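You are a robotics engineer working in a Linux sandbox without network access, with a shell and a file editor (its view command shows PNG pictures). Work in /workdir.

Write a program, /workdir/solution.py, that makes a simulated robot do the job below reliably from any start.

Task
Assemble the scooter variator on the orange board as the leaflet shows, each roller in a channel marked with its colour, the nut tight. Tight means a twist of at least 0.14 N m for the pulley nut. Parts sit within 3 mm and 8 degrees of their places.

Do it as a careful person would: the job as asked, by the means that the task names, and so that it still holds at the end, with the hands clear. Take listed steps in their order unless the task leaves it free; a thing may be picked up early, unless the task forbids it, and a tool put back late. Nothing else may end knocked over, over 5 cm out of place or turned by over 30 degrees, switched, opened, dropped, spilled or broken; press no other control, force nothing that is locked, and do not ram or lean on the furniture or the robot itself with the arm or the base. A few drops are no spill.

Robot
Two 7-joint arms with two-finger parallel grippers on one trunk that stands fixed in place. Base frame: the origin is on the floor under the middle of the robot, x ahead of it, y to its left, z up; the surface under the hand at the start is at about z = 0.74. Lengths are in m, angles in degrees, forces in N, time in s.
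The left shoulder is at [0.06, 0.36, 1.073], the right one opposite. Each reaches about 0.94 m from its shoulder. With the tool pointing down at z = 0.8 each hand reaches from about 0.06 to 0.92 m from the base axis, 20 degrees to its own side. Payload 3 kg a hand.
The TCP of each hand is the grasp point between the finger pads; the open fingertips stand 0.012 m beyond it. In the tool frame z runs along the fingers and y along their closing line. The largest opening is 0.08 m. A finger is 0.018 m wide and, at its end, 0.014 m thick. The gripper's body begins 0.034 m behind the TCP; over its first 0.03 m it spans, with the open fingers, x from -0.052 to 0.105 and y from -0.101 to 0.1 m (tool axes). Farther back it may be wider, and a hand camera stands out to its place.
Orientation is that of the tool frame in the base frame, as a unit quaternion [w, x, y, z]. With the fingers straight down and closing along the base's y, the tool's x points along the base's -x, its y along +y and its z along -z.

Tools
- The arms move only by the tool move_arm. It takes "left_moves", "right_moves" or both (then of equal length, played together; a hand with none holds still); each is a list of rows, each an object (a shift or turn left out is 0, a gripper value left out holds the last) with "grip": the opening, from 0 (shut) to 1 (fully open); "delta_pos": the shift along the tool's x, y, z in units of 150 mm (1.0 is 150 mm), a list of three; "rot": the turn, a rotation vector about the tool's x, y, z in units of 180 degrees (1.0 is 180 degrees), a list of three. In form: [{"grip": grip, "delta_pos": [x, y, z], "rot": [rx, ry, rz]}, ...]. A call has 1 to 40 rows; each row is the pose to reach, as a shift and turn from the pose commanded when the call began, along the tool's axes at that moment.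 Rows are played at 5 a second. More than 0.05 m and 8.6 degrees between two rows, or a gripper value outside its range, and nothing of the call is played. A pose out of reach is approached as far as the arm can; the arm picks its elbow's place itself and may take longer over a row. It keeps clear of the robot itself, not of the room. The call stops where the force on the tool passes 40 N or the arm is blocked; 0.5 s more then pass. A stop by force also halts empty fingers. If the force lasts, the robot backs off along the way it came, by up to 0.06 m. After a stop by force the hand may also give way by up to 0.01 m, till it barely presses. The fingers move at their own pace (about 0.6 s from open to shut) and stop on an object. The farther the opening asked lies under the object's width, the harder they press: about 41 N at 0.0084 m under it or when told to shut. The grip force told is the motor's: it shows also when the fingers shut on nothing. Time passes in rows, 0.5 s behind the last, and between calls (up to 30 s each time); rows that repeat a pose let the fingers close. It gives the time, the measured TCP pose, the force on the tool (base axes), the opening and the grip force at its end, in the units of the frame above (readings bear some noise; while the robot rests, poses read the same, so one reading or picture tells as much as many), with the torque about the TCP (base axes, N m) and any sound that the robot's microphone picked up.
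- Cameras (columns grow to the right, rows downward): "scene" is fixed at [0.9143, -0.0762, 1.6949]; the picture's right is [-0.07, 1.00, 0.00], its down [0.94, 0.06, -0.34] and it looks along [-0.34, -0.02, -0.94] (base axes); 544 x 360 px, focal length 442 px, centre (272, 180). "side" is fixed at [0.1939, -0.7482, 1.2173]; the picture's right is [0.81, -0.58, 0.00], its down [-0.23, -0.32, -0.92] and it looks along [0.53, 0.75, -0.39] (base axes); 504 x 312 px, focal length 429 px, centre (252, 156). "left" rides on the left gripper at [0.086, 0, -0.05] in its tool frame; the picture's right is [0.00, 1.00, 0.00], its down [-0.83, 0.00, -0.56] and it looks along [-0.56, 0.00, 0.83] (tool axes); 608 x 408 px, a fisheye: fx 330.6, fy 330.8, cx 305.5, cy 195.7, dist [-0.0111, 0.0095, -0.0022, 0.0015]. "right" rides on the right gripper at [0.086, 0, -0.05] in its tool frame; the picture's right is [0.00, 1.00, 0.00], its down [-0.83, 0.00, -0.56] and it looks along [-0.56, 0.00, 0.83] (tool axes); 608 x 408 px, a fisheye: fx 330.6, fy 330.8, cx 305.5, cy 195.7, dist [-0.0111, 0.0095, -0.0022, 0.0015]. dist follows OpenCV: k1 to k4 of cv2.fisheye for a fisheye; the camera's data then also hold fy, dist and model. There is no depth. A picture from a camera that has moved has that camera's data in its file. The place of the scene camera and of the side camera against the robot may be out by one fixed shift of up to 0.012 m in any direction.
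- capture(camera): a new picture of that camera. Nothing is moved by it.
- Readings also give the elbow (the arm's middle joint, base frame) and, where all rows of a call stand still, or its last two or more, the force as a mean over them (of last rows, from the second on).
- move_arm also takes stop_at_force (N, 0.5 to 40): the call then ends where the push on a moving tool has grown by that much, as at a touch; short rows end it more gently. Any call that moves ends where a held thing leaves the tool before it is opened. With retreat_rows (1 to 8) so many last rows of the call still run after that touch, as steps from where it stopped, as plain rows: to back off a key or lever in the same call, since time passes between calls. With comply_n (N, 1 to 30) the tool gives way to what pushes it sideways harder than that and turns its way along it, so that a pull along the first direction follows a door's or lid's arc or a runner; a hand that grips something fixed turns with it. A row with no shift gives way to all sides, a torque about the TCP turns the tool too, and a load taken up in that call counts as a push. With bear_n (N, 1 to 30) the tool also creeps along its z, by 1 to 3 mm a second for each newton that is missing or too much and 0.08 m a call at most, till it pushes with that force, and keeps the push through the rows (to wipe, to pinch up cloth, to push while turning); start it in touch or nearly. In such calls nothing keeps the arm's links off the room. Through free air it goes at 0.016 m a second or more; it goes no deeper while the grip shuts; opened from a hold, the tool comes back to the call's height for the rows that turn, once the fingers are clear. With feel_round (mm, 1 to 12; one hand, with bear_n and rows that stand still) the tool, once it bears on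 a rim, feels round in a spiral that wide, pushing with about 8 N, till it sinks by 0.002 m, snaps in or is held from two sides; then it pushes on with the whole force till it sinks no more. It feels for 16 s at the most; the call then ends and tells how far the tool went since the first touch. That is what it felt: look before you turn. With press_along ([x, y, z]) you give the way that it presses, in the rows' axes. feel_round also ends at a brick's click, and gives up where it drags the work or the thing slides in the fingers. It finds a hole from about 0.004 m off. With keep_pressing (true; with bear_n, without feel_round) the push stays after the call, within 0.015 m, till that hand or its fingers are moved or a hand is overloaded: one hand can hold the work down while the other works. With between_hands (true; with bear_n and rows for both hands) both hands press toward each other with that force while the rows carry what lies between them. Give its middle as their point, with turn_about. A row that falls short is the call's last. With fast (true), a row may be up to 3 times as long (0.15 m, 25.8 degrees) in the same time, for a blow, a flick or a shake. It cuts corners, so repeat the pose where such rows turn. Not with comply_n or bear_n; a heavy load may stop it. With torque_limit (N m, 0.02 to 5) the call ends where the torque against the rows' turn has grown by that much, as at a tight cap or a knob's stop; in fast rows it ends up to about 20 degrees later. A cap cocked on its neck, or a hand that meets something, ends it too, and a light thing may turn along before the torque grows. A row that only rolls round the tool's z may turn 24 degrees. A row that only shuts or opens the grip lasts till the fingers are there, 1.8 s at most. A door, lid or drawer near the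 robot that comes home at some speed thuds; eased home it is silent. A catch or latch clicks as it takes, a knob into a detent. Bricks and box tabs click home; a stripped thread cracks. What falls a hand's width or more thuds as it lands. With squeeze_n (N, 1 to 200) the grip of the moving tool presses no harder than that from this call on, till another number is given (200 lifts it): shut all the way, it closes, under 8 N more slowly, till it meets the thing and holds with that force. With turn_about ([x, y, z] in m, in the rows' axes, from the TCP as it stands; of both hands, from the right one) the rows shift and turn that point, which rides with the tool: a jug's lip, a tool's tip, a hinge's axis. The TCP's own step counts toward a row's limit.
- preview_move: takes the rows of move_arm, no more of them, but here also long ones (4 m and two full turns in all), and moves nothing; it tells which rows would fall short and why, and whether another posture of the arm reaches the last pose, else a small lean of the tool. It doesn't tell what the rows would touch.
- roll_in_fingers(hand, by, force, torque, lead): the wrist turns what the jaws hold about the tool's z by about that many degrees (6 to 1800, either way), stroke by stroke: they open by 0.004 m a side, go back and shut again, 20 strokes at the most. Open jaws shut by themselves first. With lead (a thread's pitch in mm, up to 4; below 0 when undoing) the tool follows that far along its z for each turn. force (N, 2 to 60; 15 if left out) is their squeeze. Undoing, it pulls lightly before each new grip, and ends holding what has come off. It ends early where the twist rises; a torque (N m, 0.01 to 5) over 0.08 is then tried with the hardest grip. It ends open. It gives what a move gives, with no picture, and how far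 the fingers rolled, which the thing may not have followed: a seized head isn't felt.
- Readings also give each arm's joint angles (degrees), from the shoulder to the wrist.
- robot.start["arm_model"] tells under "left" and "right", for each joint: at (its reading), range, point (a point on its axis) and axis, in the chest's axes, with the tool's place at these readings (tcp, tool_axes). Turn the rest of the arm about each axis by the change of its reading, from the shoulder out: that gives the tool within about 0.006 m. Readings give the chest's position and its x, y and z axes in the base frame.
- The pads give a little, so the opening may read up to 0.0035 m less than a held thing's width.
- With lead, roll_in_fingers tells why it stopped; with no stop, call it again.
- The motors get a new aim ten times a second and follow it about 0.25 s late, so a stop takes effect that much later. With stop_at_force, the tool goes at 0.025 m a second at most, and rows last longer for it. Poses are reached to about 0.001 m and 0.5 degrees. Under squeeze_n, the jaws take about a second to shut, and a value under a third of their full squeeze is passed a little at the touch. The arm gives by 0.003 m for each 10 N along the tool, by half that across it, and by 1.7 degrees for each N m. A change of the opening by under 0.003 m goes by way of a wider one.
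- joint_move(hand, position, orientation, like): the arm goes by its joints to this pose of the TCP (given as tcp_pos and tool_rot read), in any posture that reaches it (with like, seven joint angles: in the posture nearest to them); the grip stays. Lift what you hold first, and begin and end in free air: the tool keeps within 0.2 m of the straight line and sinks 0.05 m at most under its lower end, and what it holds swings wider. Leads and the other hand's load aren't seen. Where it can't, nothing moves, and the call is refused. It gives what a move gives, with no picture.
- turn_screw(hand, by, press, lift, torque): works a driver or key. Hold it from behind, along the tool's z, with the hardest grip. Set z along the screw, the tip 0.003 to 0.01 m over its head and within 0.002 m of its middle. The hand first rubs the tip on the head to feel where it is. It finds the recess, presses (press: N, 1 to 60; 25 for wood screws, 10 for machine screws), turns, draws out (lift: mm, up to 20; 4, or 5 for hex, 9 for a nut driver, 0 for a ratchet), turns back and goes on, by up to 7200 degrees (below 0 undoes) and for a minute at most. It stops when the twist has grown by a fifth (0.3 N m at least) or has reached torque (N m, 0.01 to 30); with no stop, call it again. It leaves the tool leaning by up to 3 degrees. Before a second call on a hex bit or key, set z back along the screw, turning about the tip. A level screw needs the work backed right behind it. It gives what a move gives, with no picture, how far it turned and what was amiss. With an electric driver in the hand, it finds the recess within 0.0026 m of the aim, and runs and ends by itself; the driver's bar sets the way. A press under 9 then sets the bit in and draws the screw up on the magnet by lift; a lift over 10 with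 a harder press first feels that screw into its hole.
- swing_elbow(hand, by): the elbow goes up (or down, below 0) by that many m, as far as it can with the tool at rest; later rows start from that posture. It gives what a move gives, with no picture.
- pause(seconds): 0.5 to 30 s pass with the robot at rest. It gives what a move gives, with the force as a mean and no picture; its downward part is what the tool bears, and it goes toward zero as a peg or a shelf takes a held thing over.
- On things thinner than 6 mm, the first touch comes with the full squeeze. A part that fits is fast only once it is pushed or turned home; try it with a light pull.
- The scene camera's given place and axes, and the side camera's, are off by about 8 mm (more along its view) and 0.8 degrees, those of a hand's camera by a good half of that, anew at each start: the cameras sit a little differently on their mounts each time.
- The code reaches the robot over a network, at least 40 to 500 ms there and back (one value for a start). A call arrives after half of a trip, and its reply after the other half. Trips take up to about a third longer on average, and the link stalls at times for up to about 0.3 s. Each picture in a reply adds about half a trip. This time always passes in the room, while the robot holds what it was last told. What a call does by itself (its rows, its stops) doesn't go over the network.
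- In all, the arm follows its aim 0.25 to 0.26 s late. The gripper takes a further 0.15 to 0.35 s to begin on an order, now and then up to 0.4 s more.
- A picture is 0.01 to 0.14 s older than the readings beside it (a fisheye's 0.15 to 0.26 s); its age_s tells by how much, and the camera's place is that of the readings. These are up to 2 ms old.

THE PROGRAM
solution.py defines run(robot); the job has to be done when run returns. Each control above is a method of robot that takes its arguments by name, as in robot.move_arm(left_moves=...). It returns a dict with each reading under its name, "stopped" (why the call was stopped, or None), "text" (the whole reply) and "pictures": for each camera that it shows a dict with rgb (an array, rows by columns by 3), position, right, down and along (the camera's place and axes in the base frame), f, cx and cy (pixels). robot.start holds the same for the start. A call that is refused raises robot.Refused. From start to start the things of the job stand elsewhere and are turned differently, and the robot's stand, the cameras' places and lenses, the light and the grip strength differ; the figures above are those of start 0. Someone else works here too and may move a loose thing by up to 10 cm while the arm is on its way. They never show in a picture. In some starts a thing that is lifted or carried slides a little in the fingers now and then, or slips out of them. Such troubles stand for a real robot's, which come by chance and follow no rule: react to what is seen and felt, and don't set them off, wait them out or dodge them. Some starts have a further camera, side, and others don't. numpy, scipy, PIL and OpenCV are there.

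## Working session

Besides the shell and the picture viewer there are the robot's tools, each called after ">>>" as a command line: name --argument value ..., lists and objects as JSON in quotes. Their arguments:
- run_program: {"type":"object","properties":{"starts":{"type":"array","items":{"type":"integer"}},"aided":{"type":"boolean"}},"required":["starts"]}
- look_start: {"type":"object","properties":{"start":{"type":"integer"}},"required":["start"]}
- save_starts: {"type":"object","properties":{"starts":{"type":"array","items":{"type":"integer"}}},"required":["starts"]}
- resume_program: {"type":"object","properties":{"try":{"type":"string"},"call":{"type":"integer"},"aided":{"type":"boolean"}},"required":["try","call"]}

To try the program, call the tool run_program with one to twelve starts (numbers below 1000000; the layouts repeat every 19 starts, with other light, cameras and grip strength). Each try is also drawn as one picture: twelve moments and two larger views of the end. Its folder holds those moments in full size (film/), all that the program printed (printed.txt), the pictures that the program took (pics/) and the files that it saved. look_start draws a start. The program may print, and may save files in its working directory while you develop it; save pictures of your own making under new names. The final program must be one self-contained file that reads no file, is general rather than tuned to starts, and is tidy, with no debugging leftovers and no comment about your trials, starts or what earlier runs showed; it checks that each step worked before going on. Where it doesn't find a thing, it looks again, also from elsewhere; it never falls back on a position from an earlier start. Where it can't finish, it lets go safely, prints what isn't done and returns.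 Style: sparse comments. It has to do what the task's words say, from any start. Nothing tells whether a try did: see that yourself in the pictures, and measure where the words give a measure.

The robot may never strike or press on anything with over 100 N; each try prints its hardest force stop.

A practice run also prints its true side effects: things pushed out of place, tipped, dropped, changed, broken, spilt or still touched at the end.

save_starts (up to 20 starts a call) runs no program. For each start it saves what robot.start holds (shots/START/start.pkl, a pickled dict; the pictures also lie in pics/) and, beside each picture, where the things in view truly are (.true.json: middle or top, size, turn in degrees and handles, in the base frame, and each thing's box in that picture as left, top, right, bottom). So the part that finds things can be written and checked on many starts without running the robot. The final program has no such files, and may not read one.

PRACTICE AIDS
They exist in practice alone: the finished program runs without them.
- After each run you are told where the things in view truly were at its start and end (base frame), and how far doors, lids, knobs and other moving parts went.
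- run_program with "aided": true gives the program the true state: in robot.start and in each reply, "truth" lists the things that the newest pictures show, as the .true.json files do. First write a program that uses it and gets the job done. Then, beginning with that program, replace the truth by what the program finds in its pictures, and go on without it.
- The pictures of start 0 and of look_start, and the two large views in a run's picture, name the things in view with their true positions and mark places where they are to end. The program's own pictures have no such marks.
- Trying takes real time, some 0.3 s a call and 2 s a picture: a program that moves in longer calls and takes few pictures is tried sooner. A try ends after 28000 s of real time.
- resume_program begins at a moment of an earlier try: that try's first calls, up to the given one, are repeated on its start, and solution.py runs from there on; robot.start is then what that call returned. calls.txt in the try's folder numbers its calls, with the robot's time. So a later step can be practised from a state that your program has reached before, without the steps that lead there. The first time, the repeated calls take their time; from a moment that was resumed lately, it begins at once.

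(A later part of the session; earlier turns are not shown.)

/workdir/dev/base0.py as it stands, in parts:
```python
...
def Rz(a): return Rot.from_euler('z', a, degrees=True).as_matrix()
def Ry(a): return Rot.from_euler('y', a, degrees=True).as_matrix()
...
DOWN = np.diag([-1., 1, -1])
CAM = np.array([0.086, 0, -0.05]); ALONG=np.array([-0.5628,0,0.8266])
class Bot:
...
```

>>> run_program --starts '[18]' --aided true

```text
start 18: the program ran to its end; ended at 38 s after 23 calls; force stops 0; side effects: none; picture: runs/006_start18/film.png
truly, at the start (base frame, m): variator pulley middle [0.704, 0.011, 0.804], turned -80.0 degrees; yellow roller middle [0.56, 0.24, 0.763], turned -180.0 degrees; blue roller middle [0.63, 0.24, 0.763], turned -180.0 degrees; yellow roller middle [0.56, 0.182, 0.763], turned -180.0 degrees; blue roller middle [0.63, 0.182, 0.763], turned -180.0 degrees; yellow roller middle [0.56, 0.124, 0.763], turned -180.0 degrees; blue roller middle [0.63, 0.124, 0.763], turned -180.0 degrees; slide guide middle [0.601, 0.315, 0.747], turned 1.0 degrees; slide guide middle [0.786, 0.254, 0.747], turned 73.0 degrees; slide guide middle [0.584, -0.174, 0.759], turned 28.0 degrees; drive sleeve middle [0.478, -0.099, 0.762], turned 103.0 degrees; ramp plate middle [0.675, -0.18, 0.767], turned -90.0 degrees; thick washer middle [0.545, -0.195, 0.762], turned -90.0 degrees; pulley nut middle [0.36, -0.31, 0.745], turned 158.0 degrees; orange t-shirt middle [0.758, 0.398, 0.784]; spark plug carton middle [0.515, -0.53, 0.751], turned -90.0 degrees
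truly, at the end (base frame, m): variator pulley middle [0.655, -0.023, 0.804], turned -49.0 degrees; yellow roller middle [0.56, 0.24, 0.763], turned -180.0 degrees; blue roller middle [0.63, 0.24, 0.764], turned -180.0 degrees; yellow roller middle [0.559, 0.182, 0.763], turned 0.0 degrees; blue roller middle [0.63, 0.182, 0.764], turned -180.0 degrees; yellow roller middle [0.56, 0.124, 0.764], turned -180.0 degrees; blue roller middle [0.63, 0.124, 0.764], turned -180.0 degrees; slide guide middle [0.601, 0.315, 0.747], turned 1.0 degrees; slide guide middle [0.786, 0.254, 0.747], turned 73.0 degrees; slide guide middle [0.584, -0.174, 0.759], turned 28.0 degrees; drive sleeve middle [0.478, -0.099, 0.762], turned 103.0 degrees; ramp plate middle [0.675, -0.18, 0.767], turned -90.0 degrees; thick washer middle [0.545, -0.195, 0.762], turned -90.0 degrees; pulley nut middle [0.36, -0.31, 0.745], turned 158.0 degrees; orange job board middle [0.63, -0.005, 0.753], turned -90.0 degrees; variator leaflet middle [0.899, -0.039, 0.873], turned -91.0 degrees
 fall short': 'row 2 (row 2: joint 7 at its end (1 is at the shoulder); short by 0.32 m and 0.0 degrees; no clear posture reaches the last pose from here)', 'truth': [{'name': 'variator pulley', 'centre': [0.655, -0.023, 0.804], 'size': [0.135, 0.13, 0.104], 'yaw': -49.0, 'tilt': 0, 'foot_top_z': [0.752, 0.856]}, {'name': 'yellow roller', 'centre': [0.56, 0.24, 0.763], 'size': [0.023, 0.023, 0.018], 'yaw': -180.0, 'tilt': 90, 'foot_top_z': [0.752, 0.775]}, {'name': 'blue roller', 'centre': [0.63, 0.24, 0.764], 'size': [0.023, 0.023, 0.018], 'yaw': -180.0, 'tilt': 90, 'foot_top_z': [0.752, 0.775]}, {'name': 'yellow roller', 'centre': [0.559, 0.182, 0.763], 'size': [0.023, 0.023, 0.018], 'yaw': 0.0, 'tilt': 90, 'foot_top_z':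 [0.752, 0.775]}, {'name': 'blue roller', 'centre': [0.63, 0.182, 0.764], 'size': [0.023, 0.023, 0.018], 'yaw': -180.0, 'tilt': 90, 'foot_top_z': [0.752, 0.775]}, {'name': 'yellow roller', 'centre': [0.56, 0.124, 0.764], 'size': [0.023, 0.023, 0.018], 'yaw': -180.0, 'tilt': 90, 'foot_top_z': [0.752, 0.775]}, {'name': 'blue roller', 'centre': [0.63, 0.124, 0.764], 'size': [0.023, 0.023, 0.018], 'yaw': -180.0, 'tilt': 90, 'foot_top_z': [0.752, 0.775]}, {'name': 'slide guide', 'centre': [0.601, 0.315, 0.747], 'size': [0.013, 0.015, 0.015], 'yaw': 1.0, 'tilt': 0, 'foot_top_z': [0.74, 0.755]}, {'name': 'slide guide', 'centre': [0.786, 0.254, 0.747], 'size': [0.013, 0.015, 0.015], 'yaw': 73.0, 'tilt': 0, 'foot_top_z': [0.74, 0.755]}, {'name': 'slide guide', 'centre': [0.584, -0.174, 0.759], 'size': [0.013, 0.015, 0.015], 'yaw': 28.0, 'tilt': 0, 'foot_top_z': [0.752, 0.767]}, {'name': 'drive sleeve', 'centre': [0.478, -0.099, 0.762], 'size': [0.024, 0.024, 0.044], 'yaw': 103.0, 'tilt': 0, 'foot_top_z': [0.74, 0.784]}, {'name': 'ramp plate', 'centre': [0.675, -0.18, 0.767], 'size': [0.118, 0.117, 0.013], 'yaw': -90.0, 'tilt': 0, 'foot_top_z': [0.761, 0.774]}, {'name': 'thick washer', 'centre': [0.545, -0.195, 0.762], 'size': [0.029, 0.029, 0.003], 'yaw': -90.0, 'tilt': 0, 'foot_top_z': [0.761, 0.764]}, {'name': 'pulley nut', 'centre': [0.36, -0.31, 0.745], 'size': [0.022, 0.019, 0.011], 'yaw': 158.0, 'tilt': 0, 'foot_top_z': [0.74, 0.751]}, {'name': 'orange job board', 'centre': [0.63, -0.005, 0.753], 'size': [0.58, 0.27, 0.026], 'yaw': -90.0, 'tilt': 0, 'foot_top_z': [0.74, 0.766]}, {'name': 'variator leaflet', 'centre': [0.899, -0.039, 0.873], 'size': [0.42, 0.193, 0.265], 'yaw': -91.0, 'tilt': 0, 'foot_top_z': [0.74, 1.005]}], 'pictures': {}}
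```

```bash
cd /workdir; cut -c1-600 runs/006*/printed.txt | grep -v '^left_' | head -42
```

```text
move None 4.5 [-1.6 -0.4 -1.1] [-0.21  0.14  0.  ] [0.4, 0.6, 0.8] 0.0801 0.0 
  pause None 5.8 [-1.7  0.  -1.1] [-0.06  0.1  -0.25] [0.5, -0.2, 0.4] 0.0801 0.0 
  pause None 7.2 [-1.7  0.  -1.1] [-0.06  0.1  -0.25] [0.4, -0.1, -0.4] 0.0801 0.1 
  pause None 8.9 [-1.7  0.  -1.1] [-0.06  0.1  -0.25] [-0.2, 0.0, 0.9] 0.0801 0.1 
down hold3 None 10.7 [-2.5 -0.3  0.3] [ 0.    0.   -0.25] [-0.1, -0.2, -0.2] 0.0801 0.0 
  pause None 12.0 [-2.5 -0.2  0.3] [-0.06  0.1  -0.1 ] [-0.8, 1.3, -0.7] 0.0801 0.0 
small 0.0003 None 13.4 [-1.7  0.1  0. ] [-0.06  0.1  -0.1 ] [0.5, -0.3, -0.2] 0.0801 0.0 
small 0.0006 None 14.8 [-1.   0.1  0.1] [-0.06  0.1  -0.1 ] [-0.1, 0.3, 0.4] 0.0801 0.1 
small 0.0009 None 16.2 [-0.8 -0.1  0.4] [-0.06  0.1  -0.1 ] [0.3, -0.5, 0.6] 0.0801 0.0 
small 0.0 None 17.6 [-0.8  0.   0.4] [-0.06  0.1  -0.25] [0.3, -0.4, -0.3] 0.0801 0.1 
small -0.001 None 19.0 [0.2 0.  0.3] [-0.06  0.1  -0.25] [0.4, 0.0, -0.1] 0.0801 0.0 
turn None 21.4 [ 0.  -0.9  0.1] [0.23 0.04 0.17] [-0.4, 0.7, -0.3] 0.0321 0.1 
  pause None 22.7 [ 0.  -0.9  0.1] [ 0.25 -0.07  0.28] [-0.2, -0.2, 0.3] 0.0321 0.1 
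down None 25.1 [ 0.  -0.8 -0.8] [ 0.25 -0.07  0.28] [-0.2, -0.3, -0.3] 0.0321 0.1 
grip None 26.5 [-0.2 -0.2 -0.5] [ 0.25 -0.07  0.28] [-0.7, 2.1, 0.1] 0.0136 40.7 [([0.704, 0.011, 0.804], -80.0, 0)]
3, -16.5, -4.7, 139.8, -1.6, 56.6, -3.9]
right_tcp_pos: [0.7038, 0.0108, 0.8445]
right_tool_rot: [0.001, -0.176, 0.984, 0.002]
right_contact_force: [-0.7, 2.1, 0.1]
right_mean force: [-0.03, 1.55, -0.08]
right_moment: [-0.09, 0.02, 0.03]
right_finger_gap: 0.0136
right_grasp_force: 40.7
right_joint angles: [24.5, 50.6, 7.4, 75.8, -6.8, 53.9, 12.9]
right_elbow: [0.3226, -0.2262, 1.2084]
right joints allow a turn about the tool's z of: [120.0, -240.0]
chest position: [0.0001, 0.0002, 1.0731]
chest axes: [[1.0, 0.0, 0.0], [0.0, 1.0, -0.0001], [0.0, 0.0001, 1.0]]
lift None 28.9 [ 0.5  0.1 -9.4] [-0.04  0.23  0.28] [0.0, -0.1, -22.4] 0.0136 40.8 [([0.705, 0.011, 0.807], -81.0, 0)]
moved None 33.1 [10.2  2.1 13. ] [ 0.86 -1.63 -0.36] [16.0, 4.2, 12.4] 0.0127 40.6 [([0.653, -0.025, 0.812], -50.0, 9)]
set stopped in row 2 (right hand): the force on the tool changed by as much as was asked; the commanded pose now lies on the row's line, as far along as the tool got 34.4 [0. 0. 0.] [0. 0. 0.] [-0.7, 0.5, -0.8] 0.0 29.4 [([0.655, -0.023, 0.804], -49.0, 0)]
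time: 34.4
right_tcp_pos: [0.6456, -0.0363, 0.8747]
right_tool_rot: [0.02, -0.572, 0.82, -0.002]
right_contact_force: [-0.7, 0.5, -0.8]
right_moment: [-0.02, 0.01, -0.02]
right_finger_gap: 0.0
right_grasp_force: 29.4
right_joint angles: [13.4, 34.8, 17.2, 101.3, -14.0, 43.6, -32.2]
right_elbow: [0.2942, -0.28, 1.2872]
right joints allow a turn about the tool's z of: [190.0, -200.0]
chest position: [0.0002, 0.0001, 1.0731]
```

```bash
cd /workdir
cat >> dev/base0.py <<'EOF'
class B2(Bot):
    def __init__(s,r):
        super().__init__(r); s.cmd={h:Bot.pose(s,h) for h in('left','right')}
    def pose(s,h): return s.cmd[h]
    def go(s,h,p,R=None,**kw):
        if R is None: R=s.cmd[h][1]
        r=super().go(h,p,R,**kw); s.cmd[h]=Bot.pose(s,h) if r['stopped'] else (np.array(p,float),R); return r
EOF
cat dev/base0.py > solution.py; cat >> solution.py <<'EOF'
def run(robot):
    b = B2(robot); out=[]; t0=time.time()
    T=[t for t in robot.start['truth'] if t['name']=='variator pulley'][0]
    C=np.array(T['centre']); C[2]+=0.012
    def snap(h,name):
        r=robot.capture(camera=h); out.append((name,h,b.last,r['pictures'][h],r['truth']))
    def park(h,s): b.go(h,[0.40,s*0.46,1.06],DOWN,grip=0)
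    park('right',-1)
    for h,s in (('left',1),('right',-1)):
        for x,y,tilt in ((0.45,0.33,20),(0.63,0.31,15),(0.63,0.08,15),(0.45,0.08,20)):
            R=Ry(tilt)@DOWN
            b.go(h,np.array([x,s*y,1.06])-R@CAM,R,grip=0,hold=3); snap(h,'survey')
        sh=np.array([0.06,s*0.36]); d=C[:2]-sh; head=np.degrees(np.arctan2(d[1],d[0])); far=np.linalg.norm(d)
        for yaw,tilt,dist in ((s*50,10,0.22),(0,-12,0.19),(-s*85,0,0.21),(-s*150,5,0.22)):
            R=Rz(head+yaw)@Ry(tilt)@DOWN
            p=C-R@ALONG*dist-R@CAM
            over=np.linalg.norm(p[:2]-sh)-0.75
            if over>0: p[:2]-=d/far*over
            b.go(h,p,R,hold=3); snap(h,'calib')
        b.go(h,[0.5,s*0.3,1.03],Rz(-s*70)@DOWN); park(h,s)
    pickle.dump(out,open('out.pkl','wb')); print(round(time.time()-t0))
    rng=np.random.default_rng(int(C[0]*1e4)); log=[]
    h='right'
    for k in range(3):
        p=np.array([rng.uniform(.55,.72),rng.uniform(-.15,.05),0.97]); R=Rz(rng.uniform(-20,120))@DOWN
        def L(n,tgt):
            q,Q=Bot.pose(b,h); log.append((n,(q-tgt)*1000,(b.cmd[h][0]-tgt)*1000,Rot.from_matrix(Q@R.T).as_rotvec(degrees=True)))
        b.go(h,p,R,hold=3); L('big',p)
        p=p-[0,0,0.02]; b.go(h,p,step=0.01,hold=2); L('down',p)
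        for i in range(3):
            e=p-Bot.pose(b,h)[0]; b.go(h,b.cmd[h][0]+e*(1,0.6,0)[k],hold=1); L(f'fix{k}',p)
        off=b.cmd[h][0]-p
        for i in range(3):
            p=p-[0,0,0.005]; b.go(h,p+off,step=0.003,stop_at_force=6); L('step',p)
    pickle.dump(log,open('log.pkl','wb'))
EOF
```

```text
(no output)
```

>>> run_program --starts '[0,1,3,5,7,9,11,12,15,16,17,29]' --aided true

```text
start 0: the program ran to its end; ended at 91 s after 61 calls; force stops 0; side effects: none; picture: runs/007_start0/film.png
truly, at the start (base frame, m): variator pulley middle [0.751, -0.102, 0.804], turned -102.0 degrees; yellow roller middle [0.66, 0.14, 0.763], turned 180.0 degrees; blue roller middle [0.73, 0.14, 0.763], turned 180.0 degrees; yellow roller middle [0.66, 0.082, 0.763], turned 180.0 degrees; blue roller middle [0.73, 0.082, 0.763], turned 180.0 degrees; yellow roller middle [0.66, 0.024, 0.763], turned 180.0 degrees; blue roller middle [0.73, 0.024, 0.763], turned 180.0 degrees; slide guide middle [0.613, -0.044, 0.759], turned 159.0 degrees; slide guide middle [0.857, -0.161, 0.759], turned 127.0 degrees; slide guide middle [0.602, 0.034, 0.759], turned -131.0 degrees; drive sleeve middle [0.672, -0.388, 0.774], turned -177.0 degrees; ramp plate middle [0.472, -0.131, 0.746], turned -161.0 degrees; thick washer middle [0.645, -0.295, 0.762], turned -90.0 degrees; pulley nut middle [0.783, -0.367, 0.757], turned 146.0 degrees; orange t-shirt middle [0.858, 0.297, 0.784]
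truly, at the end (base frame, m): variator pulley middle [0.751, -0.102, 0.804], turned -102.0 degrees; yellow roller middle [0.66, 0.14, 0.763], turned 180.0 degrees; blue roller middle [0.73, 0.14, 0.763], turned 180.0 degrees; yellow roller middle [0.66, 0.082, 0.763], turned 180.0 degrees; blue roller middle [0.73, 0.082, 0.763], turned 180.0 degrees; yellow roller middle [0.66, 0.024, 0.763], turned 180.0 degrees; blue roller middle [0.73, 0.024, 0.763], turned 180.0 degrees; slide guide middle [0.613, -0.044, 0.759], turned 159.0 degrees; slide guide middle [0.857, -0.161, 0.759], turned 127.0 degrees; slide guide middle [0.602, 0.034, 0.759], turned -131.0 degrees; drive sleeve middle [0.672, -0.388, 0.774], turned -177.0 degrees; ramp plate middle [0.472, -0.131, 0.746], turned -161.0 degrees; thick washer middle [0.645, -0.295, 0.762], turned -90.0 degrees; pulley nut middle [0.783, -0.367, 0.757], turned 146.0 degrees; orange job board middle [0.73, -0.105, 0.753], turned -90.0 degrees; folded orange t-shirt middle [0.534, 0.641, 0.769], turned -89.0 degrees
truly, parts that move: green flat box left front ear turns from 90 (shut) to 0 (open) degrees: -0 at the start, -0 to -0 on the way, -0 at the end
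102

start 1: the program ran to its end; ended at 107 s after 61 calls; force stops 0; side effects: none; picture: runs/007_start1/film.png
truly, at the start (base frame, m): variator pulley middle [0.731, -0.062, 0.804], turned 47.0 degrees; yellow roller middle [0.611, 0.189, 0.763], turned -178.0 degrees; blue roller middle [0.681, 0.191, 0.763], turned -178.0 degrees; yellow roller middle [0.613, 0.131, 0.763], turned -178.0 degrees; blue roller middle [0.683, 0.134, 0.763], turned -178.0 degrees; yellow roller middle [0.615, 0.073, 0.763], turned -178.0 degrees; blue roller middle [0.685, 0.076, 0.763], turned -178.0 degrees; slide guide middle [0.51, 0.16, 0.747], turned 63.0 degrees; slide guide middle [0.66, 0.283, 0.747], turned 51.0 degrees; slide guide middle [0.649, 0.069, 0.759], turned 162.0 degrees; drive sleeve middle [0.588, -0.069, 0.774], turned -97.0 degrees; ramp plate middle [0.741, -0.227, 0.767], turned -88.0 degrees; thick washer middle [0.612, -0.246, 0.762], turned -88.0 degrees; pulley nut middle [0.543, -0.386, 0.745], turned -103.0 degrees; orange t-shirt middle [0.808, 0.348, 0.784]; orange job board middle [0.69, -0.053, 0.753], turned -88.0 degrees
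truly, at the end (base frame, m): variator pulley middle [0.731, -0.062, 0.804], turned 47.0 degrees; yellow roller middle [0.611, 0.189, 0.763], turned -178.0 degrees; blue roller middle [0.681, 0.191, 0.763], turned -178.0 degrees; yellow roller middle [0.613, 0.131, 0.763], turned -178.0 degrees; blue roller middle [0.683, 0.134, 0.763], turned -178.0 degrees; yellow roller middle [0.615, 0.073, 0.763], turned -178.0 degrees; blue roller middle [0.685, 0.076, 0.763], turned -178.0 degrees; slide guide middle [0.51, 0.16, 0.747], turned 63.0 degrees; slide guide middle [0.66, 0.283, 0.747], turned 51.0 degrees; slide guide middle [0.649, 0.069, 0.759], turned 162.0 degrees; drive sleeve middle [0.588, -0.069, 0.774], turned -97.0 degrees; ramp plate middle [0.741, -0.227, 0.767], turned -88.0 degrees; thick washer middle [0.612, -0.246, 0.762], turned -88.0 degrees; pulley nut middle [0.543, -0.386, 0.745], turned -103.0 degrees; orange job board middle [0.69, -0.053, 0.753], turned -88.0 degrees; folded orange t-shirt middle [0.483, 0.691, 0.769], turned -89.0 degrees
truly, parts that move: green flat box left front ear turns from 90 (shut) to 0 (open) degrees: -0 at the start, -0 to -0 on the way, -0 at the end
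100

start 3: the program ran to its end; ended at 95 s after 61 calls; force stops 0; side effects: none; picture: runs/007_start3/film.png
truly, at the start (base frame, m): variator pulley middle [0.534, -0.104, 0.804], turned -18.0 degrees; yellow roller middle [0.56, 0.14, 0.763], turned -180.0 degrees; blue roller middle [0.63, 0.14, 0.763], turned 180.0 degrees; yellow roller middle [0.56, 0.082, 0.763], turned 180.0 degrees; blue roller middle [0.63, 0.082, 0.763], turned 180.0 degrees; yellow roller middle [0.56, 0.024, 0.763], turned 180.0 degrees; blue roller middle [0.63, 0.024, 0.763], turned 180.0 degrees; slide guide middle [0.472, 0.054, 0.747], turned 18.0 degrees; slide guide middle [0.486, 0.138, 0.747], turned 84.0 degrees; slide guide middle [0.753, -0.189, 0.759], turned -144.0 degrees; drive sleeve middle [0.675, -0.355, 0.774], turned 142.0 degrees; ramp plate middle [0.709, -0.085, 0.758], turned 76.0 degrees; thick washer middle [0.545, -0.295, 0.762], turned -90.0 degrees; pulley nut middle [0.541, -0.455, 0.745], turned 123.0 degrees; orange t-shirt middle [0.758, 0.297, 0.784]; orange job board middle [0.63, -0.105, 0.753], turned -90.0 degrees
truly, at the end (base frame, m): variator pulley middle [0.534, -0.104, 0.804], turned -18.0 degrees; yellow roller middle [0.56, 0.14, 0.763], turned -180.0 degrees; blue roller middle [0.63, 0.14, 0.763], turned 180.0 degrees; yellow roller middle [0.56, 0.082, 0.763], turned 180.0 degrees; blue roller middle [0.63, 0.082, 0.763], turned 180.0 degrees; yellow roller middle [0.56, 0.024, 0.763], turned 180.0 degrees; blue roller middle [0.63, 0.024, 0.763], turned 180.0 degrees; slide guide middle [0.472, 0.054, 0.747], turned 18.0 degrees; slide guide middle [0.486, 0.138, 0.747], turned 84.0 degrees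; slide guide middle [0.753, -0.189, 0.759], turned -144.0 degrees; drive sleeve middle [0.675, -0.355, 0.774], turned 142.0 degrees; ramp plate middle [0.709, -0.085, 0.758], turned 76.0 degrees; thick washer middle [0.545, -0.295, 0.762], turned -90.0 degrees; pulley nut middle [0.541, -0.455, 0.745], turned 123.0 degrees; orange job board middle [0.63, -0.105, 0.753], turned -90.0 degrees; folded orange t-shirt middle [0.434, 0.641, 0.769], turned -89.0 degrees
101

start 5: the program ran to its end; ended at 89 s after 61 calls; force stops 0; side effects: none; picture: runs/007_start5/film.png
truly, at the start (base frame, m): variator pulley middle [0.561, -0.102, 0.799], turned 60.0 degrees; yellow roller middle [0.661, 0.14, 0.763], turned 180.0 degrees; blue roller middle [0.731, 0.14, 0.763], turned 180.0 degrees; yellow roller middle [0.661, 0.082, 0.763], turned 180.0 degrees; blue roller middle [0.731, 0.082, 0.763], turned 180.0 degrees; yellow roller middle [0.661, 0.024, 0.763], turned 180.0 degrees; blue roller middle [0.731, 0.024, 0.763], turned 180.0 degrees; slide guide middle [0.885, 0.166, 0.747], turned -136.0 degrees; slide guide middle [0.751, 0.177, 0.759], turned -99.0 degrees; slide guide middle [0.804, -0.066, 0.759], turned -117.0 degrees; drive sleeve middle [0.819, -0.106, 0.774], turned -43.0 degrees; ramp plate middle [0.775, -0.28, 0.767], turned -90.0 degrees; thick washer middle [0.645, -0.295, 0.762], turned -90.0 degrees; pulley nut middle [0.788, -0.38, 0.757], turned -56.0 degrees; orange t-shirt middle [0.858, 0.297, 0.784]; orange job board middle [0.73, -0.105, 0.753], turned -90.0 degrees
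truly, at the end (base frame, m): variator pulley middle [0.561, -0.102, 0.799], turned 60.0 degrees; yellow roller middle [0.661, 0.14, 0.763], turned 180.0 degrees; blue roller middle [0.731, 0.14, 0.763], turned 180.0 degrees; yellow roller middle [0.661, 0.082, 0.763], turned 180.0 degrees; blue roller middle [0.731, 0.082, 0.763], turned 180.0 degrees; yellow roller middle [0.661, 0.024, 0.763], turned 180.0 degrees; blue roller middle [0.731, 0.024, 0.763], turned 180.0 degrees; slide guide middle [0.885, 0.166, 0.747], turned -136.0 degrees; slide guide middle [0.751, 0.177, 0.759], turned -99.0 degrees; slide guide middle [0.804, -0.066, 0.759], turned -117.0 degrees; drive sleeve middle [0.819, -0.106, 0.774], turned -43.0 degrees; ramp plate middle [0.775, -0.28, 0.767], turned -90.0 degrees; thick washer middle [0.645, -0.295, 0.762], turned -90.0 degrees; pulley nut middle [0.788, -0.38, 0.757], turned -56.0 degrees; orange job board middle [0.73, -0.105, 0.753], turned -90.0 degrees; variator leaflet middle [0.985, -0.111, 0.873], turned -91.0 degrees
truly, parts that move: green flat box left front ear turns from 90 (shut) to 0 (open) degrees: -0 at the start, -0 to -0 on the way, -0 at the end
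93

start 7: the program ran to its end; ended at 91 s after 61 calls; force stops 0; side effects: none; picture: runs/007_start7/film.png
truly, at the start (base frame, m): variator pulley middle [0.702, 0.034, 0.804], turned -88.0 degrees; yellow roller middle [0.61, 0.29, 0.763], turned -180.0 degrees; blue roller middle [0.68, 0.29, 0.763], turned -180.0 degrees; yellow roller middle [0.61, 0.232, 0.763], turned -180.0 degrees; blue roller middle [0.68, 0.232, 0.763], turned -180.0 degrees; yellow roller middle [0.61, 0.174, 0.763], turned -180.0 degrees; blue roller middle [0.68, 0.174, 0.763], turned -180.0 degrees; slide guide middle [0.792, 0.067, 0.759], turned 2.0 degrees; slide guide middle [0.833, -0.056, 0.747], turned -97.0 degrees; slide guide middle [0.625, 0.139, 0.759], turned -1.0 degrees; drive sleeve middle [0.763, 0.171, 0.774], turned -44.0 degrees; ramp plate middle [0.424, -0.23, 0.746], turned -156.0 degrees; thick washer middle [0.595, -0.145, 0.762], turned -90.0 degrees; pulley nut middle [0.681, -0.237, 0.757], turned -168.0 degrees; orange job board middle [0.68, 0.045, 0.753], turned -90.0 degrees
truly, at the end (base frame, m): variator pulley middle [0.702, 0.034, 0.804], turned -88.0 degrees; yellow roller middle [0.61, 0.29, 0.763], turned -180.0 degrees; blue roller middle [0.68, 0.29, 0.763], turned -180.0 degrees; yellow roller middle [0.61, 0.232, 0.763], turned -180.0 degrees; blue roller middle [0.68, 0.232, 0.763], turned -180.0 degrees; yellow roller middle [0.61, 0.174, 0.763], turned -180.0 degrees; blue roller middle [0.68, 0.174, 0.763], turned -180.0 degrees; slide guide middle [0.792, 0.067, 0.759], turned 2.0 degrees; slide guide middle [0.833, -0.056, 0.747], turned -97.0 degrees; slide guide middle [0.625, 0.139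, 0.759], turned -1.0 degrees; drive sleeve middle [0.763, 0.171, 0.774], turned -44.0 degrees; ramp plate middle [0.424, -0.23, 0.746], turned -156.0 degrees; thick washer middle [0.595, -0.145, 0.762], turned -90.0 degrees; pulley nut middle [0.681, -0.237, 0.757], turned -168.0 degrees; orange job board middle [0.68, 0.045, 0.753], turned -90.0 degrees; variator leaflet middle [0.948, 0.047, 0.873], turned -90.0 degrees
truly, parts that move: green flat box left front ear turns from 90 (shut) to 0 (open) degrees: -0 at the start, -0 to -0 on the way, -0 at the end
89

start 9: the program ran to its end; ended at 99 s after 61 calls; force stops 0; side effects: none; picture: runs/007_start9/film.png
truly, at the start (base frame, m): variator pulley middle [0.553, 0.027, 0.802], turned -177.0 degrees; yellow roller middle [0.611, 0.24, 0.763], turned -180.0 degrees; blue roller middle [0.681, 0.24, 0.763], turned -180.0 degrees; yellow roller middle [0.611, 0.182, 0.763], turned -180.0 degrees; blue roller middle [0.681, 0.182, 0.763], turned -180.0 degrees; yellow roller middle [0.611, 0.124, 0.763], turned -180.0 degrees; blue roller middle [0.681, 0.124, 0.763], turned -180.0 degrees; slide guide middle [0.729, 0.191, 0.759], turned -8.0 degrees; slide guide middle [0.789, 0.238, 0.759], turned 36.0 degrees; slide guide middle [0.555, 0.269, 0.759], turned 36.0 degrees; drive sleeve middle [0.513, -0.28, 0.752], turned 88.0 degrees; ramp plate middle [0.739, -0.087, 0.758], turned -148.0 degrees; thick washer middle [0.595, -0.195, 0.762], turned -90.0 degrees; pulley nut middle [0.665, -0.351, 0.745], turned -41.0 degrees; orange job board middle [0.68, -0.005, 0.753], turned -90.0 degrees; orange t-shirt middle [0.808, 0.397, 0.784]
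truly, at the end (base frame, m): variator pulley middle [0.553, 0.027, 0.802], turned -177.0 degrees; yellow roller middle [0.611, 0.24, 0.763], turned -180.0 degrees; blue roller middle [0.681, 0.24, 0.763], turned -180.0 degrees; yellow roller middle [0.611, 0.182, 0.763], turned -180.0 degrees; blue roller middle [0.681, 0.182, 0.763], turned -180.0 degrees; yellow roller middle [0.611, 0.124, 0.763], turned -180.0 degrees; blue roller middle [0.681, 0.124, 0.763], turned -180.0 degrees; slide guide middle [0.729, 0.191, 0.759], turned -8.0 degrees; slide guide middle [0.789, 0.238, 0.759], turned 36.0 degrees; slide guide middle [0.555, 0.269, 0.759], turned 36.0 degrees; drive sleeve middle [0.513, -0.28, 0.752], turned 88.0 degrees; ramp plate middle [0.739, -0.087, 0.758], turned -148.0 degrees; thick washer middle [0.595, -0.195, 0.762], turned -90.0 degrees; pulley nut middle [0.665, -0.351, 0.745], turned -41.0 degrees; orange job board middle [0.68, -0.005, 0.753], turned -90.0 degrees; variator leaflet middle [0.943, 0.05, 0.873], turned -93.0 degrees
truly, parts that move: green flat box left front ear turns from 90 (shut) to 0 (open) degrees: -0 at the start, -0 to -0 on the way, -0 at the end
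104

start 11: the program ran to its end; ended at 106 s after 61 calls; force stops 0; side effects: none; picture: runs/007_start11/film.png
truly, at the start (base frame, m): variator pulley middle [0.731, 0.095, 0.804], turned -89.0 degrees; yellow roller middle [0.658, 0.339, 0.763], turned -179.0 degrees; blue roller middle [0.728, 0.34, 0.763], turned -179.0 degrees; yellow roller middle [0.659, 0.281, 0.763], turned -179.0 degrees; blue roller middle [0.729, 0.282, 0.763], turned -179.0 degrees; yellow roller middle [0.66, 0.223, 0.763], turned -179.0 degrees; blue roller middle [0.73, 0.224, 0.763], turned -179.0 degrees; slide guide middle [0.676, 0.184, 0.759], turned 146.0 degrees; slide guide middle [0.814, 0.198, 0.759], turned -170.0 degrees; slide guide middle [0.787, -0.083, 0.759], turned 164.0 degrees; drive sleeve middle [0.595, 0.244, 0.774], turned -18.0 degrees; ramp plate middle [0.684, -0.206, 0.757], turned 98.0 degrees; thick washer middle [0.648, -0.096, 0.762], turned -89.0 degrees; pulley nut middle [0.618, 0.127, 0.757], turned -108.0 degrees; spark plug carton middle [0.615, -0.43, 0.751], turned -90.0 degrees; brake pad carton middle [0.685, -0.43, 0.751], turned -90.0 degrees
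truly, at the end (base frame, m): variator pulley middle [0.731, 0.095, 0.804], turned -89.0 degrees; yellow roller middle [0.658, 0.339, 0.763], turned -179.0 degrees; blue roller middle [0.728, 0.34, 0.763], turned -179.0 degrees; yellow roller middle [0.659, 0.281, 0.763], turned -179.0 degrees; blue roller middle [0.729, 0.282, 0.763], turned -179.0 degrees; yellow roller middle [0.66, 0.223, 0.763], turned -179.0 degrees; blue roller middle [0.73, 0.224, 0.763], turned -179.0 degrees; slide guide middle [0.676, 0.184, 0.759], turned 146.0 degrees; slide guide middle [0.814, 0.198, 0.759], turned -170.0 degrees; slide guide middle [0.787, -0.083, 0.759], turned 164.0 degrees; drive sleeve middle [0.595, 0.244, 0.774], turned -18.0 degrees; ramp plate middle [0.684, -0.206, 0.757], turned 98.0 degrees; thick washer middle [0.648, -0.096, 0.762], turned -89.0 degrees; pulley nut middle [0.618, 0.127, 0.757], turned -108.0 degrees; orange job board middle [0.731, 0.095, 0.753], turned -89.0 degrees
truly, parts that move: green flat box left front ear turns from 90 (shut) to 0 (open) degrees: -0 at the start, -0 to -0 on the way, -0 at the end; green flat box left side turns from 90 (shut) to 0 (open) degrees: 0 at the start, 0 to 0 on the way, 0 at the end
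98

start 12: the program ran to its end; ended at 86 s after 61 calls; force stops 0; side effects: none; picture: runs/007_start12/film.png
truly, at the start (base frame, m): variator pulley middle [0.689, -0.09, 0.804], turned -167.0 degrees; yellow roller middle [0.61, 0.24, 0.763], turned 0.0 degrees; blue roller middle [0.68, 0.24, 0.763], turned 0.0 degrees; yellow roller middle [0.61, 0.182, 0.763], turned 0.0 degrees; blue roller middle [0.68, 0.182, 0.763], turned 0.0 degrees; yellow roller middle [0.61, 0.124, 0.763], turned 0.0 degrees; blue roller middle [0.68, 0.124, 0.763], turned 0.0 degrees; slide guide middle [0.56, 0.239, 0.759], turned 178.0 degrees; slide guide middle [0.656, 0.297, 0.747], turned 114.0 degrees; slide guide middle [0.644, -0.201, 0.759], turned 74.0 degrees; drive sleeve middle [0.523, -0.31, 0.762], turned 91.0 degrees; ramp plate middle [0.738, -0.276, 0.758], turned 177.0 degrees; thick washer middle [0.595, -0.195, 0.762], turned -90.0 degrees; pulley nut middle [0.578, -0.007, 0.757], turned 109.0 degrees; orange job board middle [0.68, -0.005, 0.753], turned -90.0 degrees; spark plug carton middle [0.565, -0.53, 0.751], turned -90.0 degrees
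truly, at the end (base frame, m): variator pulley middle [0.689, -0.09, 0.804], turned -167.0 degrees; yellow roller middle [0.61, 0.24, 0.763], turned 0.0 degrees; blue roller middle [0.68, 0.24, 0.763], turned 0.0 degrees; yellow roller middle [0.61, 0.182, 0.763], turned 0.0 degrees; blue roller middle [0.68, 0.182, 0.763], turned 0.0 degrees; yellow roller middle [0.61, 0.124, 0.763], turned 0.0 degrees; blue roller middle [0.68, 0.124, 0.763], turned 0.0 degrees; slide guide middle [0.56, 0.239, 0.759], turned 178.0 degrees; slide guide middle [0.656, 0.297, 0.747], turned 114.0 degrees; slide guide middle [0.644, -0.201, 0.759], turned 74.0 degrees; drive sleeve middle [0.523, -0.31, 0.762], turned 91.0 degrees; ramp plate middle [0.738, -0.276, 0.758], turned 177.0 degrees; thick washer middle [0.595, -0.195, 0.762], turned -90.0 degrees; pulley nut middle [0.578, -0.007, 0.757], turned 109.0 degrees; orange job board middle [0.68, -0.005, 0.753], turned -90.0 degrees; variator leaflet middle [0.931, -0.074, 0.873], turned -91.0 degrees
truly, parts that move: green flat box left front ear turns from 90 (shut) to 0 (open) degrees: -0 at the start, -0 to -0 on the way, -0 at the end
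88

start 15: the program ran to its end; ended at 95 s after 61 calls; force stops 0; side effects: none; picture: runs/007_start15/film.png
truly, at the start (base frame, m): variator pulley middle [0.592, -0.081, 0.802], turned 147.0 degrees; yellow roller middle [0.66, 0.19, 0.763], turned -180.0 degrees; blue roller middle [0.73, 0.19, 0.763], turned -180.0 degrees; yellow roller middle [0.66, 0.132, 0.763], turned -180.0 degrees; blue roller middle [0.73, 0.132, 0.763], turned -180.0 degrees; yellow roller middle [0.66, 0.074, 0.763], turned -180.0 degrees; blue roller middle [0.73, 0.074, 0.763], turned -180.0 degrees; slide guide middle [0.769, 0.083, 0.759], turned 173.0 degrees; slide guide middle [0.882, -0.059, 0.747], turned 94.0 degrees; slide guide middle [0.842, 0.122, 0.759], turned -16.0 degrees; drive sleeve middle [0.552, -0.305, 0.762], turned 2.0 degrees; ramp plate middle [0.77, -0.353, 0.757], turned 110.0 degrees; thick washer middle [0.645, -0.245, 0.762], turned -90.0 degrees; pulley nut middle [0.717, -0.184, 0.757], turned -152.0 degrees; spark plug carton middle [0.615, -0.58, 0.751], turned -90.0 degrees
truly, at the end (base frame, m): variator pulley middle [0.586, -0.021, 0.801], turned 153.0 degrees; yellow roller middle [0.661, 0.191, 0.763], turned -180.0 degrees; blue roller middle [0.731, 0.191, 0.763], turned -180.0 degrees; yellow roller middle [0.661, 0.133, 0.763], turned -180.0 degrees; blue roller middle [0.731, 0.133, 0.763], turned -180.0 degrees; yellow roller middle [0.661, 0.075, 0.763], turned -180.0 degrees; blue roller middle [0.731, 0.075, 0.763], turned -180.0 degrees; slide guide middle [0.769, 0.084, 0.759], turned 173.0 degrees; slide guide middle [0.882, -0.059, 0.747], turned 94.0 degrees; slide guide middle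 [0.842, 0.123, 0.759], turned -16.0 degrees; drive sleeve middle [0.552, -0.305, 0.762], turned 2.0 degrees; ramp plate middle [0.77, -0.353, 0.757], turned 110.0 degrees; thick washer middle [0.645, -0.244, 0.762], turned -90.0 degrees; pulley nut middle [0.717, -0.183, 0.757], turned -152.0 degrees; orange job board middle [0.73, -0.054, 0.753], turned -90.0 degrees; folded orange t-shirt middle [0.533, 0.691, 0.769], turned -89.0 degrees
truly, parts that move: green flat box left front ear turns from 90 (shut) to 0 (open) degrees: -0 at the start, -0 to -0 on the way, -0 at the end
103

start 16: the program ran to its end; ended at 98 s after 61 calls; force stops 0; side effects: none; picture: runs/007_start16/film.png
truly, at the start (base frame, m): variator pulley middle [0.546, 0.108, 0.799], turned -85.0 degrees; yellow roller middle [0.661, 0.29, 0.763], turned 180.0 degrees; blue roller middle [0.731, 0.29, 0.763], turned 180.0 degrees; yellow roller middle [0.661, 0.232, 0.763], turned 180.0 degrees; blue roller middle [0.731, 0.232, 0.763], turned 180.0 degrees; yellow roller middle [0.661, 0.174, 0.763], turned 180.0 degrees; blue roller middle [0.731, 0.174, 0.763], turned 180.0 degrees; slide guide middle [0.641, 0.344, 0.747], turned -173.0 degrees; slide guide middle [0.722, 0.099, 0.759], turned 137.0 degrees; slide guide middle [0.68, 0.075, 0.759], turned -160.0 degrees; drive sleeve middle [0.895, 0.11, 0.752], turned -90.0 degrees; ramp plate middle [0.749, -0.026, 0.758], turned -179.0 degrees; thick washer middle [0.645, -0.145, 0.762], turned -90.0 degrees; pulley nut middle [0.6, -0.045, 0.757], turned 168.0 degrees; spark plug carton middle [0.615, -0.48, 0.751], turned -90.0 degrees; orange job board middle [0.73, 0.045, 0.753], turned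 -90.0 degrees
truly, at the end (base frame, m): variator pulley middle [0.546, 0.108, 0.799], turned -85.0 degrees; yellow roller middle [0.661, 0.29, 0.763], turned 180.0 degrees; blue roller middle [0.731, 0.29, 0.763], turned 180.0 degrees; yellow roller middle [0.661, 0.232, 0.763], turned 180.0 degrees; blue roller middle [0.731, 0.232, 0.763], turned 180.0 degrees; yellow roller middle [0.661, 0.174, 0.763], turned 180.0 degrees; blue roller middle [0.731, 0.174, 0.763], turned 180.0 degrees; slide guide middle [0.641, 0.344, 0.747], turned -173.0 degrees; slide guide middle [0.722, 0.099, 0.759], turned 137.0 degrees; slide guide middle [0.68, 0.075, 0.759], turned -160.0 degrees; drive sleeve middle [0.895, 0.11, 0.752], turned -90.0 degrees; ramp plate middle [0.749, -0.026, 0.758], turned -179.0 degrees; thick washer middle [0.645, -0.145, 0.762], turned -90.0 degrees; pulley nut middle [0.6, -0.045, 0.757], turned 168.0 degrees; orange job board middle [0.73, 0.045, 0.753], turned -90.0 degrees; variator leaflet middle [1.018, 0.008, 0.873], turned -90.0 degrees
truly, parts that move: green flat box left front ear turns from 90 (shut) to 0 (open) degrees: -0 at the start, -0 to -0 on the way, -0 at the end
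104

start 17: the program ran to its end; ended at 90 s after 61 calls; force stops 0; side effects: none; picture: runs/007_start17/film.png
truly, at the start (base frame, m): variator pulley middle [0.452, -0.103, 0.799], turned -128.0 degrees; yellow roller middle [0.561, 0.14, 0.763], turned -180.0 degrees; blue roller middle [0.631, 0.14, 0.763], turned -180.0 degrees; yellow roller middle [0.561, 0.082, 0.763], turned 180.0 degrees; blue roller middle [0.631, 0.082, 0.763], turned -180.0 degrees; yellow roller middle [0.561, 0.024, 0.763], turned -180.0 degrees; blue roller middle [0.631, 0.024, 0.763], turned 180.0 degrees; slide guide middle [0.601, 0.203, 0.747], turned -112.0 degrees; slide guide middle [0.803, 0.152, 0.747], turned -144.0 degrees; slide guide middle [0.558, 0.176, 0.759], turned -41.0 degrees; drive sleeve middle [0.609, -0.023, 0.774], turned 176.0 degrees; ramp plate middle [0.658, -0.164, 0.758], turned -131.0 degrees; thick washer middle [0.545, -0.295, 0.762], turned -90.0 degrees; pulley nut middle [0.663, -0.405, 0.751], turned -144.0 degrees; orange t-shirt middle [0.758, 0.298, 0.784]; orange job board middle [0.63, -0.105, 0.753], turned -90.0 degrees
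truly, at the end (base frame, m): variator pulley middle [0.452, -0.103, 0.799], turned -128.0 degrees; yellow roller middle [0.561, 0.14, 0.763], turned -180.0 degrees; blue roller middle [0.631, 0.14, 0.763], turned -180.0 degrees; yellow roller middle [0.561, 0.082, 0.763], turned 180.0 degrees; blue roller middle [0.631, 0.082, 0.763], turned -180.0 degrees; yellow roller middle [0.561, 0.024, 0.763], turned -180.0 degrees; blue roller middle [0.631, 0.024, 0.763], turned 180.0 degrees; slide guide middle [0.601, 0.203, 0.747], turned -112.0 degrees; slide guide middle [0.803, 0.152, 0.747], turned -144.0 degrees; slide guide middle [0.558, 0.176, 0.759], turned -41.0 degrees; drive sleeve middle [0.609, -0.023, 0.774], turned 176.0 degrees; ramp plate middle [0.658, -0.164, 0.758], turned -131.0 degrees; thick washer middle [0.545, -0.295, 0.762], turned -90.0 degrees; pulley nut middle [0.663, -0.405, 0.751], turned -144.0 degrees; orange job board middle [0.63, -0.105, 0.753], turned -90.0 degrees; variator leaflet middle [0.888, -0.103, 0.873], turned -89.0 degrees
94

start 29: the program ran to its end; ended at 96 s after 61 calls; force stops 0; side effects: none; picture: runs/007_start29/film.png
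truly, at the start (base frame, m): variator pulley middle [0.63, 0.095, 0.804], turned -90.0 degrees; yellow roller middle [0.56, 0.34, 0.763], turned -180.0 degrees; blue roller middle [0.63, 0.34, 0.763], turned -180.0 degrees; yellow roller middle [0.56, 0.282, 0.763], turned -180.0 degrees; blue roller middle [0.63, 0.282, 0.763], turned -180.0 degrees; yellow roller middle [0.56, 0.224, 0.763], turned -180.0 degrees; blue roller middle [0.63, 0.224, 0.763], turned -180.0 degrees; slide guide middle [0.606, 0.438, 0.747], turned 76.0 degrees; slide guide middle [0.76, 0.258, 0.759], turned -5.0 degrees; slide guide middle [0.753, 0.102, 0.759], turned -23.0 degrees; drive sleeve middle [0.787, 0.164, 0.756], turned -89.0 degrees; ramp plate middle [0.675, -0.08, 0.767], turned -90.0 degrees; thick washer middle [0.545, -0.095, 0.762], turned -90.0 degrees; pulley nut middle [0.442, 0.126, 0.745], turned 131.0 degrees; orange job board middle [0.63, 0.095, 0.753], turned -90.0 degrees; spark plug carton middle [0.515, -0.43, 0.751], turned -90.0 degrees
truly, at the end (base frame, m): variator pulley middle [0.63, 0.095, 0.804], turned -90.0 degrees; yellow roller middle [0.56, 0.34, 0.763], turned -180.0 degrees; blue roller middle [0.63, 0.34, 0.763], turned -180.0 degrees; yellow roller middle [0.56, 0.282, 0.763], turned -180.0 degrees; blue roller middle [0.63, 0.282, 0.763], turned -180.0 degrees; yellow roller middle [0.56, 0.224, 0.763], turned -180.0 degrees; blue roller middle [0.63, 0.224, 0.763], turned -180.0 degrees; slide guide middle [0.606, 0.438, 0.747], turned 76.0 degrees; slide guide middle [0.76, 0.258, 0.759], turned -5.0 degrees; slide guide middle [0.753, 0.102, 0.759], turned -23.0 degrees; drive sleeve middle [0.787, 0.164, 0.756], turned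 -89.0 degrees; ramp plate middle [0.675, -0.08, 0.767], turned -90.0 degrees; thick washer middle [0.545, -0.095, 0.762], turned -90.0 degrees; pulley nut middle [0.442, 0.126, 0.745], turned 131.0 degrees; orange job board middle [0.63, 0.095, 0.753], turned -90.0 degrees; variator leaflet middle [0.904, 0.122, 0.873], turned -91.0 degrees
truly, parts that move: green flat box left front ear turns from 90 (shut) to 0 (open) degrees: -0 at the start, -0 to -0 on the way, -0 at the end
102
```

```bash
cd /workdir; python3 -c "
import pickle,glob,numpy as np
np.set_printoptions(precision=1,suppress=True,sign=' ')
for f in sorted(glob.glob('runs/007*/log.pkl'))[:2]:
    for n,e,c,r in pickle.load(open(f,'rb')): print(n,e,c,r)
L=[pickle.load(open(f,'rb')) for f in sorted(glob.glob('runs/007*/log.pkl'))]
np.set_printoptions(precision=2)
for i in range(24): print(L[0][i][0],np.sqrt(np.mean([l[i][1]**2 for l in L],0)),np.sqrt(np.mean([l[i][3]**2 for l in L],0)))
"
```

```text
big [ 2.   1.7 -0.3] [ 0.  0.  0.] [-0.1  0.2 -0.1]
down [ 0.9  1.7  0.1] [ 0.  0.  0.] [-0.1  0.2 -0.1]
fix0 [ 0.  -1.1  0.5] [-0.9 -1.7 -0.1] [-0.1  0.2 -0.1]
fix0 [-0.3 -0.1 -1. ] [-0.9 -0.6 -0.6] [-0.1  0.2 -0.1]
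fix0 [ 0.  -0.   0.2] [-0.6 -0.5  0.4] [-0.1  0.2 -0.1]
step [-0.4 -0.1  0.2] [-0.6 -0.5  0.4] [-0.1  0.2 -0.1]
step [-1.  -0.4  0.2] [-0.6 -0.5  0.4] [-0.1  0.2 -0.1]
step [-0.9 -0.5  0.5] [-0.6 -0.5  0.4] [-0.1  0.2 -0.1]
big [-1.7 -0.3  1.6] [ 0.  0.  0.] [-0.1  0.1 -0.1]
down [-0.5  0.3  1. ] [ 0.  0.  0.] [-0.1  0.1 -0.1]
fix1 [-0.6 -0.7  0. ] [ 0.3 -0.2 -0.6] [-0.1  0.1 -0.1]
fix1 [-0.7  0.2 -1. ] [ 0.6  0.3 -0.6] [-0.1  0.1 -0.2]
fix1 [-0.7  0.2  0. ] [ 1.   0.1  0. ] [-0.1  0.1 -0.2]
step [-0.5  0.2 -1. ] [ 1.   0.1  0. ] [-0.1  0.1 -0.1]
step [ 0.5  0.6  0.3] [ 1.   0.1  0. ] [-0.1  0.1 -0.1]
step [ 0.4  0.7  0. ] [ 1.   0.1  0. ] [-0.1  0.1 -0.1]
big [ 0.3  0.6  0.1] [ 0.  0.  0.] [ 0.  0.  0.]
down [-0.4 -0.   0.4] [ 0.  0.  0.] [ 0.  0.  0.]
fix2 [-0.4 -0.   0.5] [ 0.  0.  0.] [ 0.  0.  0.]
fix2 [-0.4 -0.   0.5] [ 0.  0.  0.] [ 0.  0.  0.]
fix2 [-0.4 -0.   0.5] [ 0.  0.  0.] [ 0.  0.  0.]
step [-0.3 -0.   0.7] [ 0.  0.  0.] [ 0.  0.  0.]
step [-0.4  1.5 -0.4] [ 0.  0.  0.] [ 0.  0.  0.]
step [-0.2  1.  -0.3] [ 0.  0.  0.] [ 0.  0.  0.]
big [ 0.4 -1.6  1.5] [ 0.  0.  0.] [ 0.2 -0.1  0. ]
down [ 0.9 -1.3  1.1] [ 0.  0.  0.] [ 0.2 -0.1  0. ]
fix0 [-0.7  0.4  0. ] [-0.9  1.3 -1.1] [ 0.2 -0.1  0. ]
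fix0 [-0.6  0.4 -0.9] [-0.2  0.8 -1.1] [ 0.2 -0.1  0. ]
fix0 [-0.4 -0.6  0.3] [ 0.4  0.4 -0.2] [ 0.2 -0.1  0. ]
step [-0.4 -0.6  0.3] [ 0.4  0.4 -0.2] [ 0.2 -0.1  0. ]
step [-1.4 -0.8 -0.1] [ 0.4  0.4 -0.2] [ 0.2 -0.1  0. ]
step [-0.4 -0.8  0.1] [ 0.4  0.4 -0.2] [ 0.2 -0.1  0. ]
big [-0.2 -1.   0.5] [ 0.  0.  0.] [-0.   0.2 -0.1]
down [-0.6 -0.3 -0.3] [ 0.  0.  0.] [-0.   0.2 -0.1]
fix1 [-0.5 -0.4 -0.1] [ 0.4  0.2  0.2] [-0.   0.2 -0.1]
fix1 [ 0.5 -0.2 -0.3] [ 0.7  0.4  0.2] [-0.   0.2 -0.1]
fix1 [ 0.4 -0.1  0.8] [ 0.4  0.5  0.4] [-0.   0.2 -0.1]
step [ 0.3 -0.1  0.5] [ 0.4  0.5  0.4] [-0.   0.2 -0.1]
step [ 0.5 -0.1  0.4] [ 0.4  0.5  0.4] [-0.   0.2 -0.1]
step [-0.5 -0.5  0.6] [ 0.4  0.5  0.4] [-0.   0.2 -0.1]
big [-1.1 -1.3  0. ] [ 0.  0.  0.] [ 0.1 -0.2  0.1]
down [-1.  -0.8 -0.4] [ 0.  0.  0.] [ 0.1 -0.2  0.1]
fix2 [-1.  -0.8 -0.3] [ 0.  0.  0.] [ 0.1 -0.2  0.1]
fix2 [-1.  -0.8 -0.3] [ 0.  0.  0.] [ 0.1 -0.2  0.1]
fix2 [-1.  -0.8 -0.3] [ 0.  0.  0.] [ 0.1 -0.2  0.1]
step [-1.   0.4  0.4] [ 0.  0.  0.] [ 0.1 -0.2  0.1]
step [-0.8 -0.3  0.1] [ 0.  0.  0.] [ 0.1 -0.1  0.1]
step [-1.   0.  -0.4] [ 0.  0.  0.] [ 0.1 -0.2  0.1]
big [ 0.86  1.24  1.93] [ 0.12  0.14  0.16]
down [ 0.56  0.8   0.65] [ 0.12  0.14  0.15]
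fix0 [ 0.46  0.42  0.36] [ 0.11  0.13  0.14]
fix0 [ 0.49  0.29  0.48] [ 0.12  0.14  0.16]
fix0 [ 0.38  0.42  0.27] [ 0.12  0.13  0.15]
step [ 0.31  0.64  0.41] [ 0.13  0.15  0.14]
step [ 0.64  0.53  0.51] [ 0.12  0.14  0.15]
step [ 0.45  0.43  0.52] [ 0.12  0.15  0.14]
big [ 1.34  0.64  0.85] [ 0.12  0.14  0.1 ]
down [ 0.52  0.52  0.43] [ 0.1   0.14  0.1 ]
fix1 [ 0.41  0.39  0.39] [ 0.1   0.14  0.1 ]
fix1 [ 0.37  0.41  0.51] [ 0.1   0.14  0.11]
fix1 [ 0.35  0.37  0.41] [ 0.1   0.14  0.11]
step [ 0.3   0.41  0.46] [ 0.11  0.13  0.1 ]
step [ 0.46  0.52  0.36] [ 0.1   0.15  0.1 ]
step [ 0.58  0.45  0.42] [ 0.09  0.16  0.1 ]
big [ 0.61  1.13  0.75] [ 0.14  0.12  0.11]
down [ 0.52  0.9   0.56] [ 0.15  0.13  0.12]
fix2 [ 0.53  0.89  0.5 ] [ 0.15  0.13  0.12]
fix2 [ 0.53  0.89  0.52] [ 0.15  0.13  0.12]
fix2 [ 0.53  0.89  0.5 ] [ 0.15  0.13  0.12]
step [ 0.44  0.38  0.53] [ 0.14  0.12  0.12]
step [ 0.46  0.59  0.46] [ 0.14  0.11  0.12]
step [ 0.44  0.5   0.4 ] [ 0.16  0.12  0.12]
```

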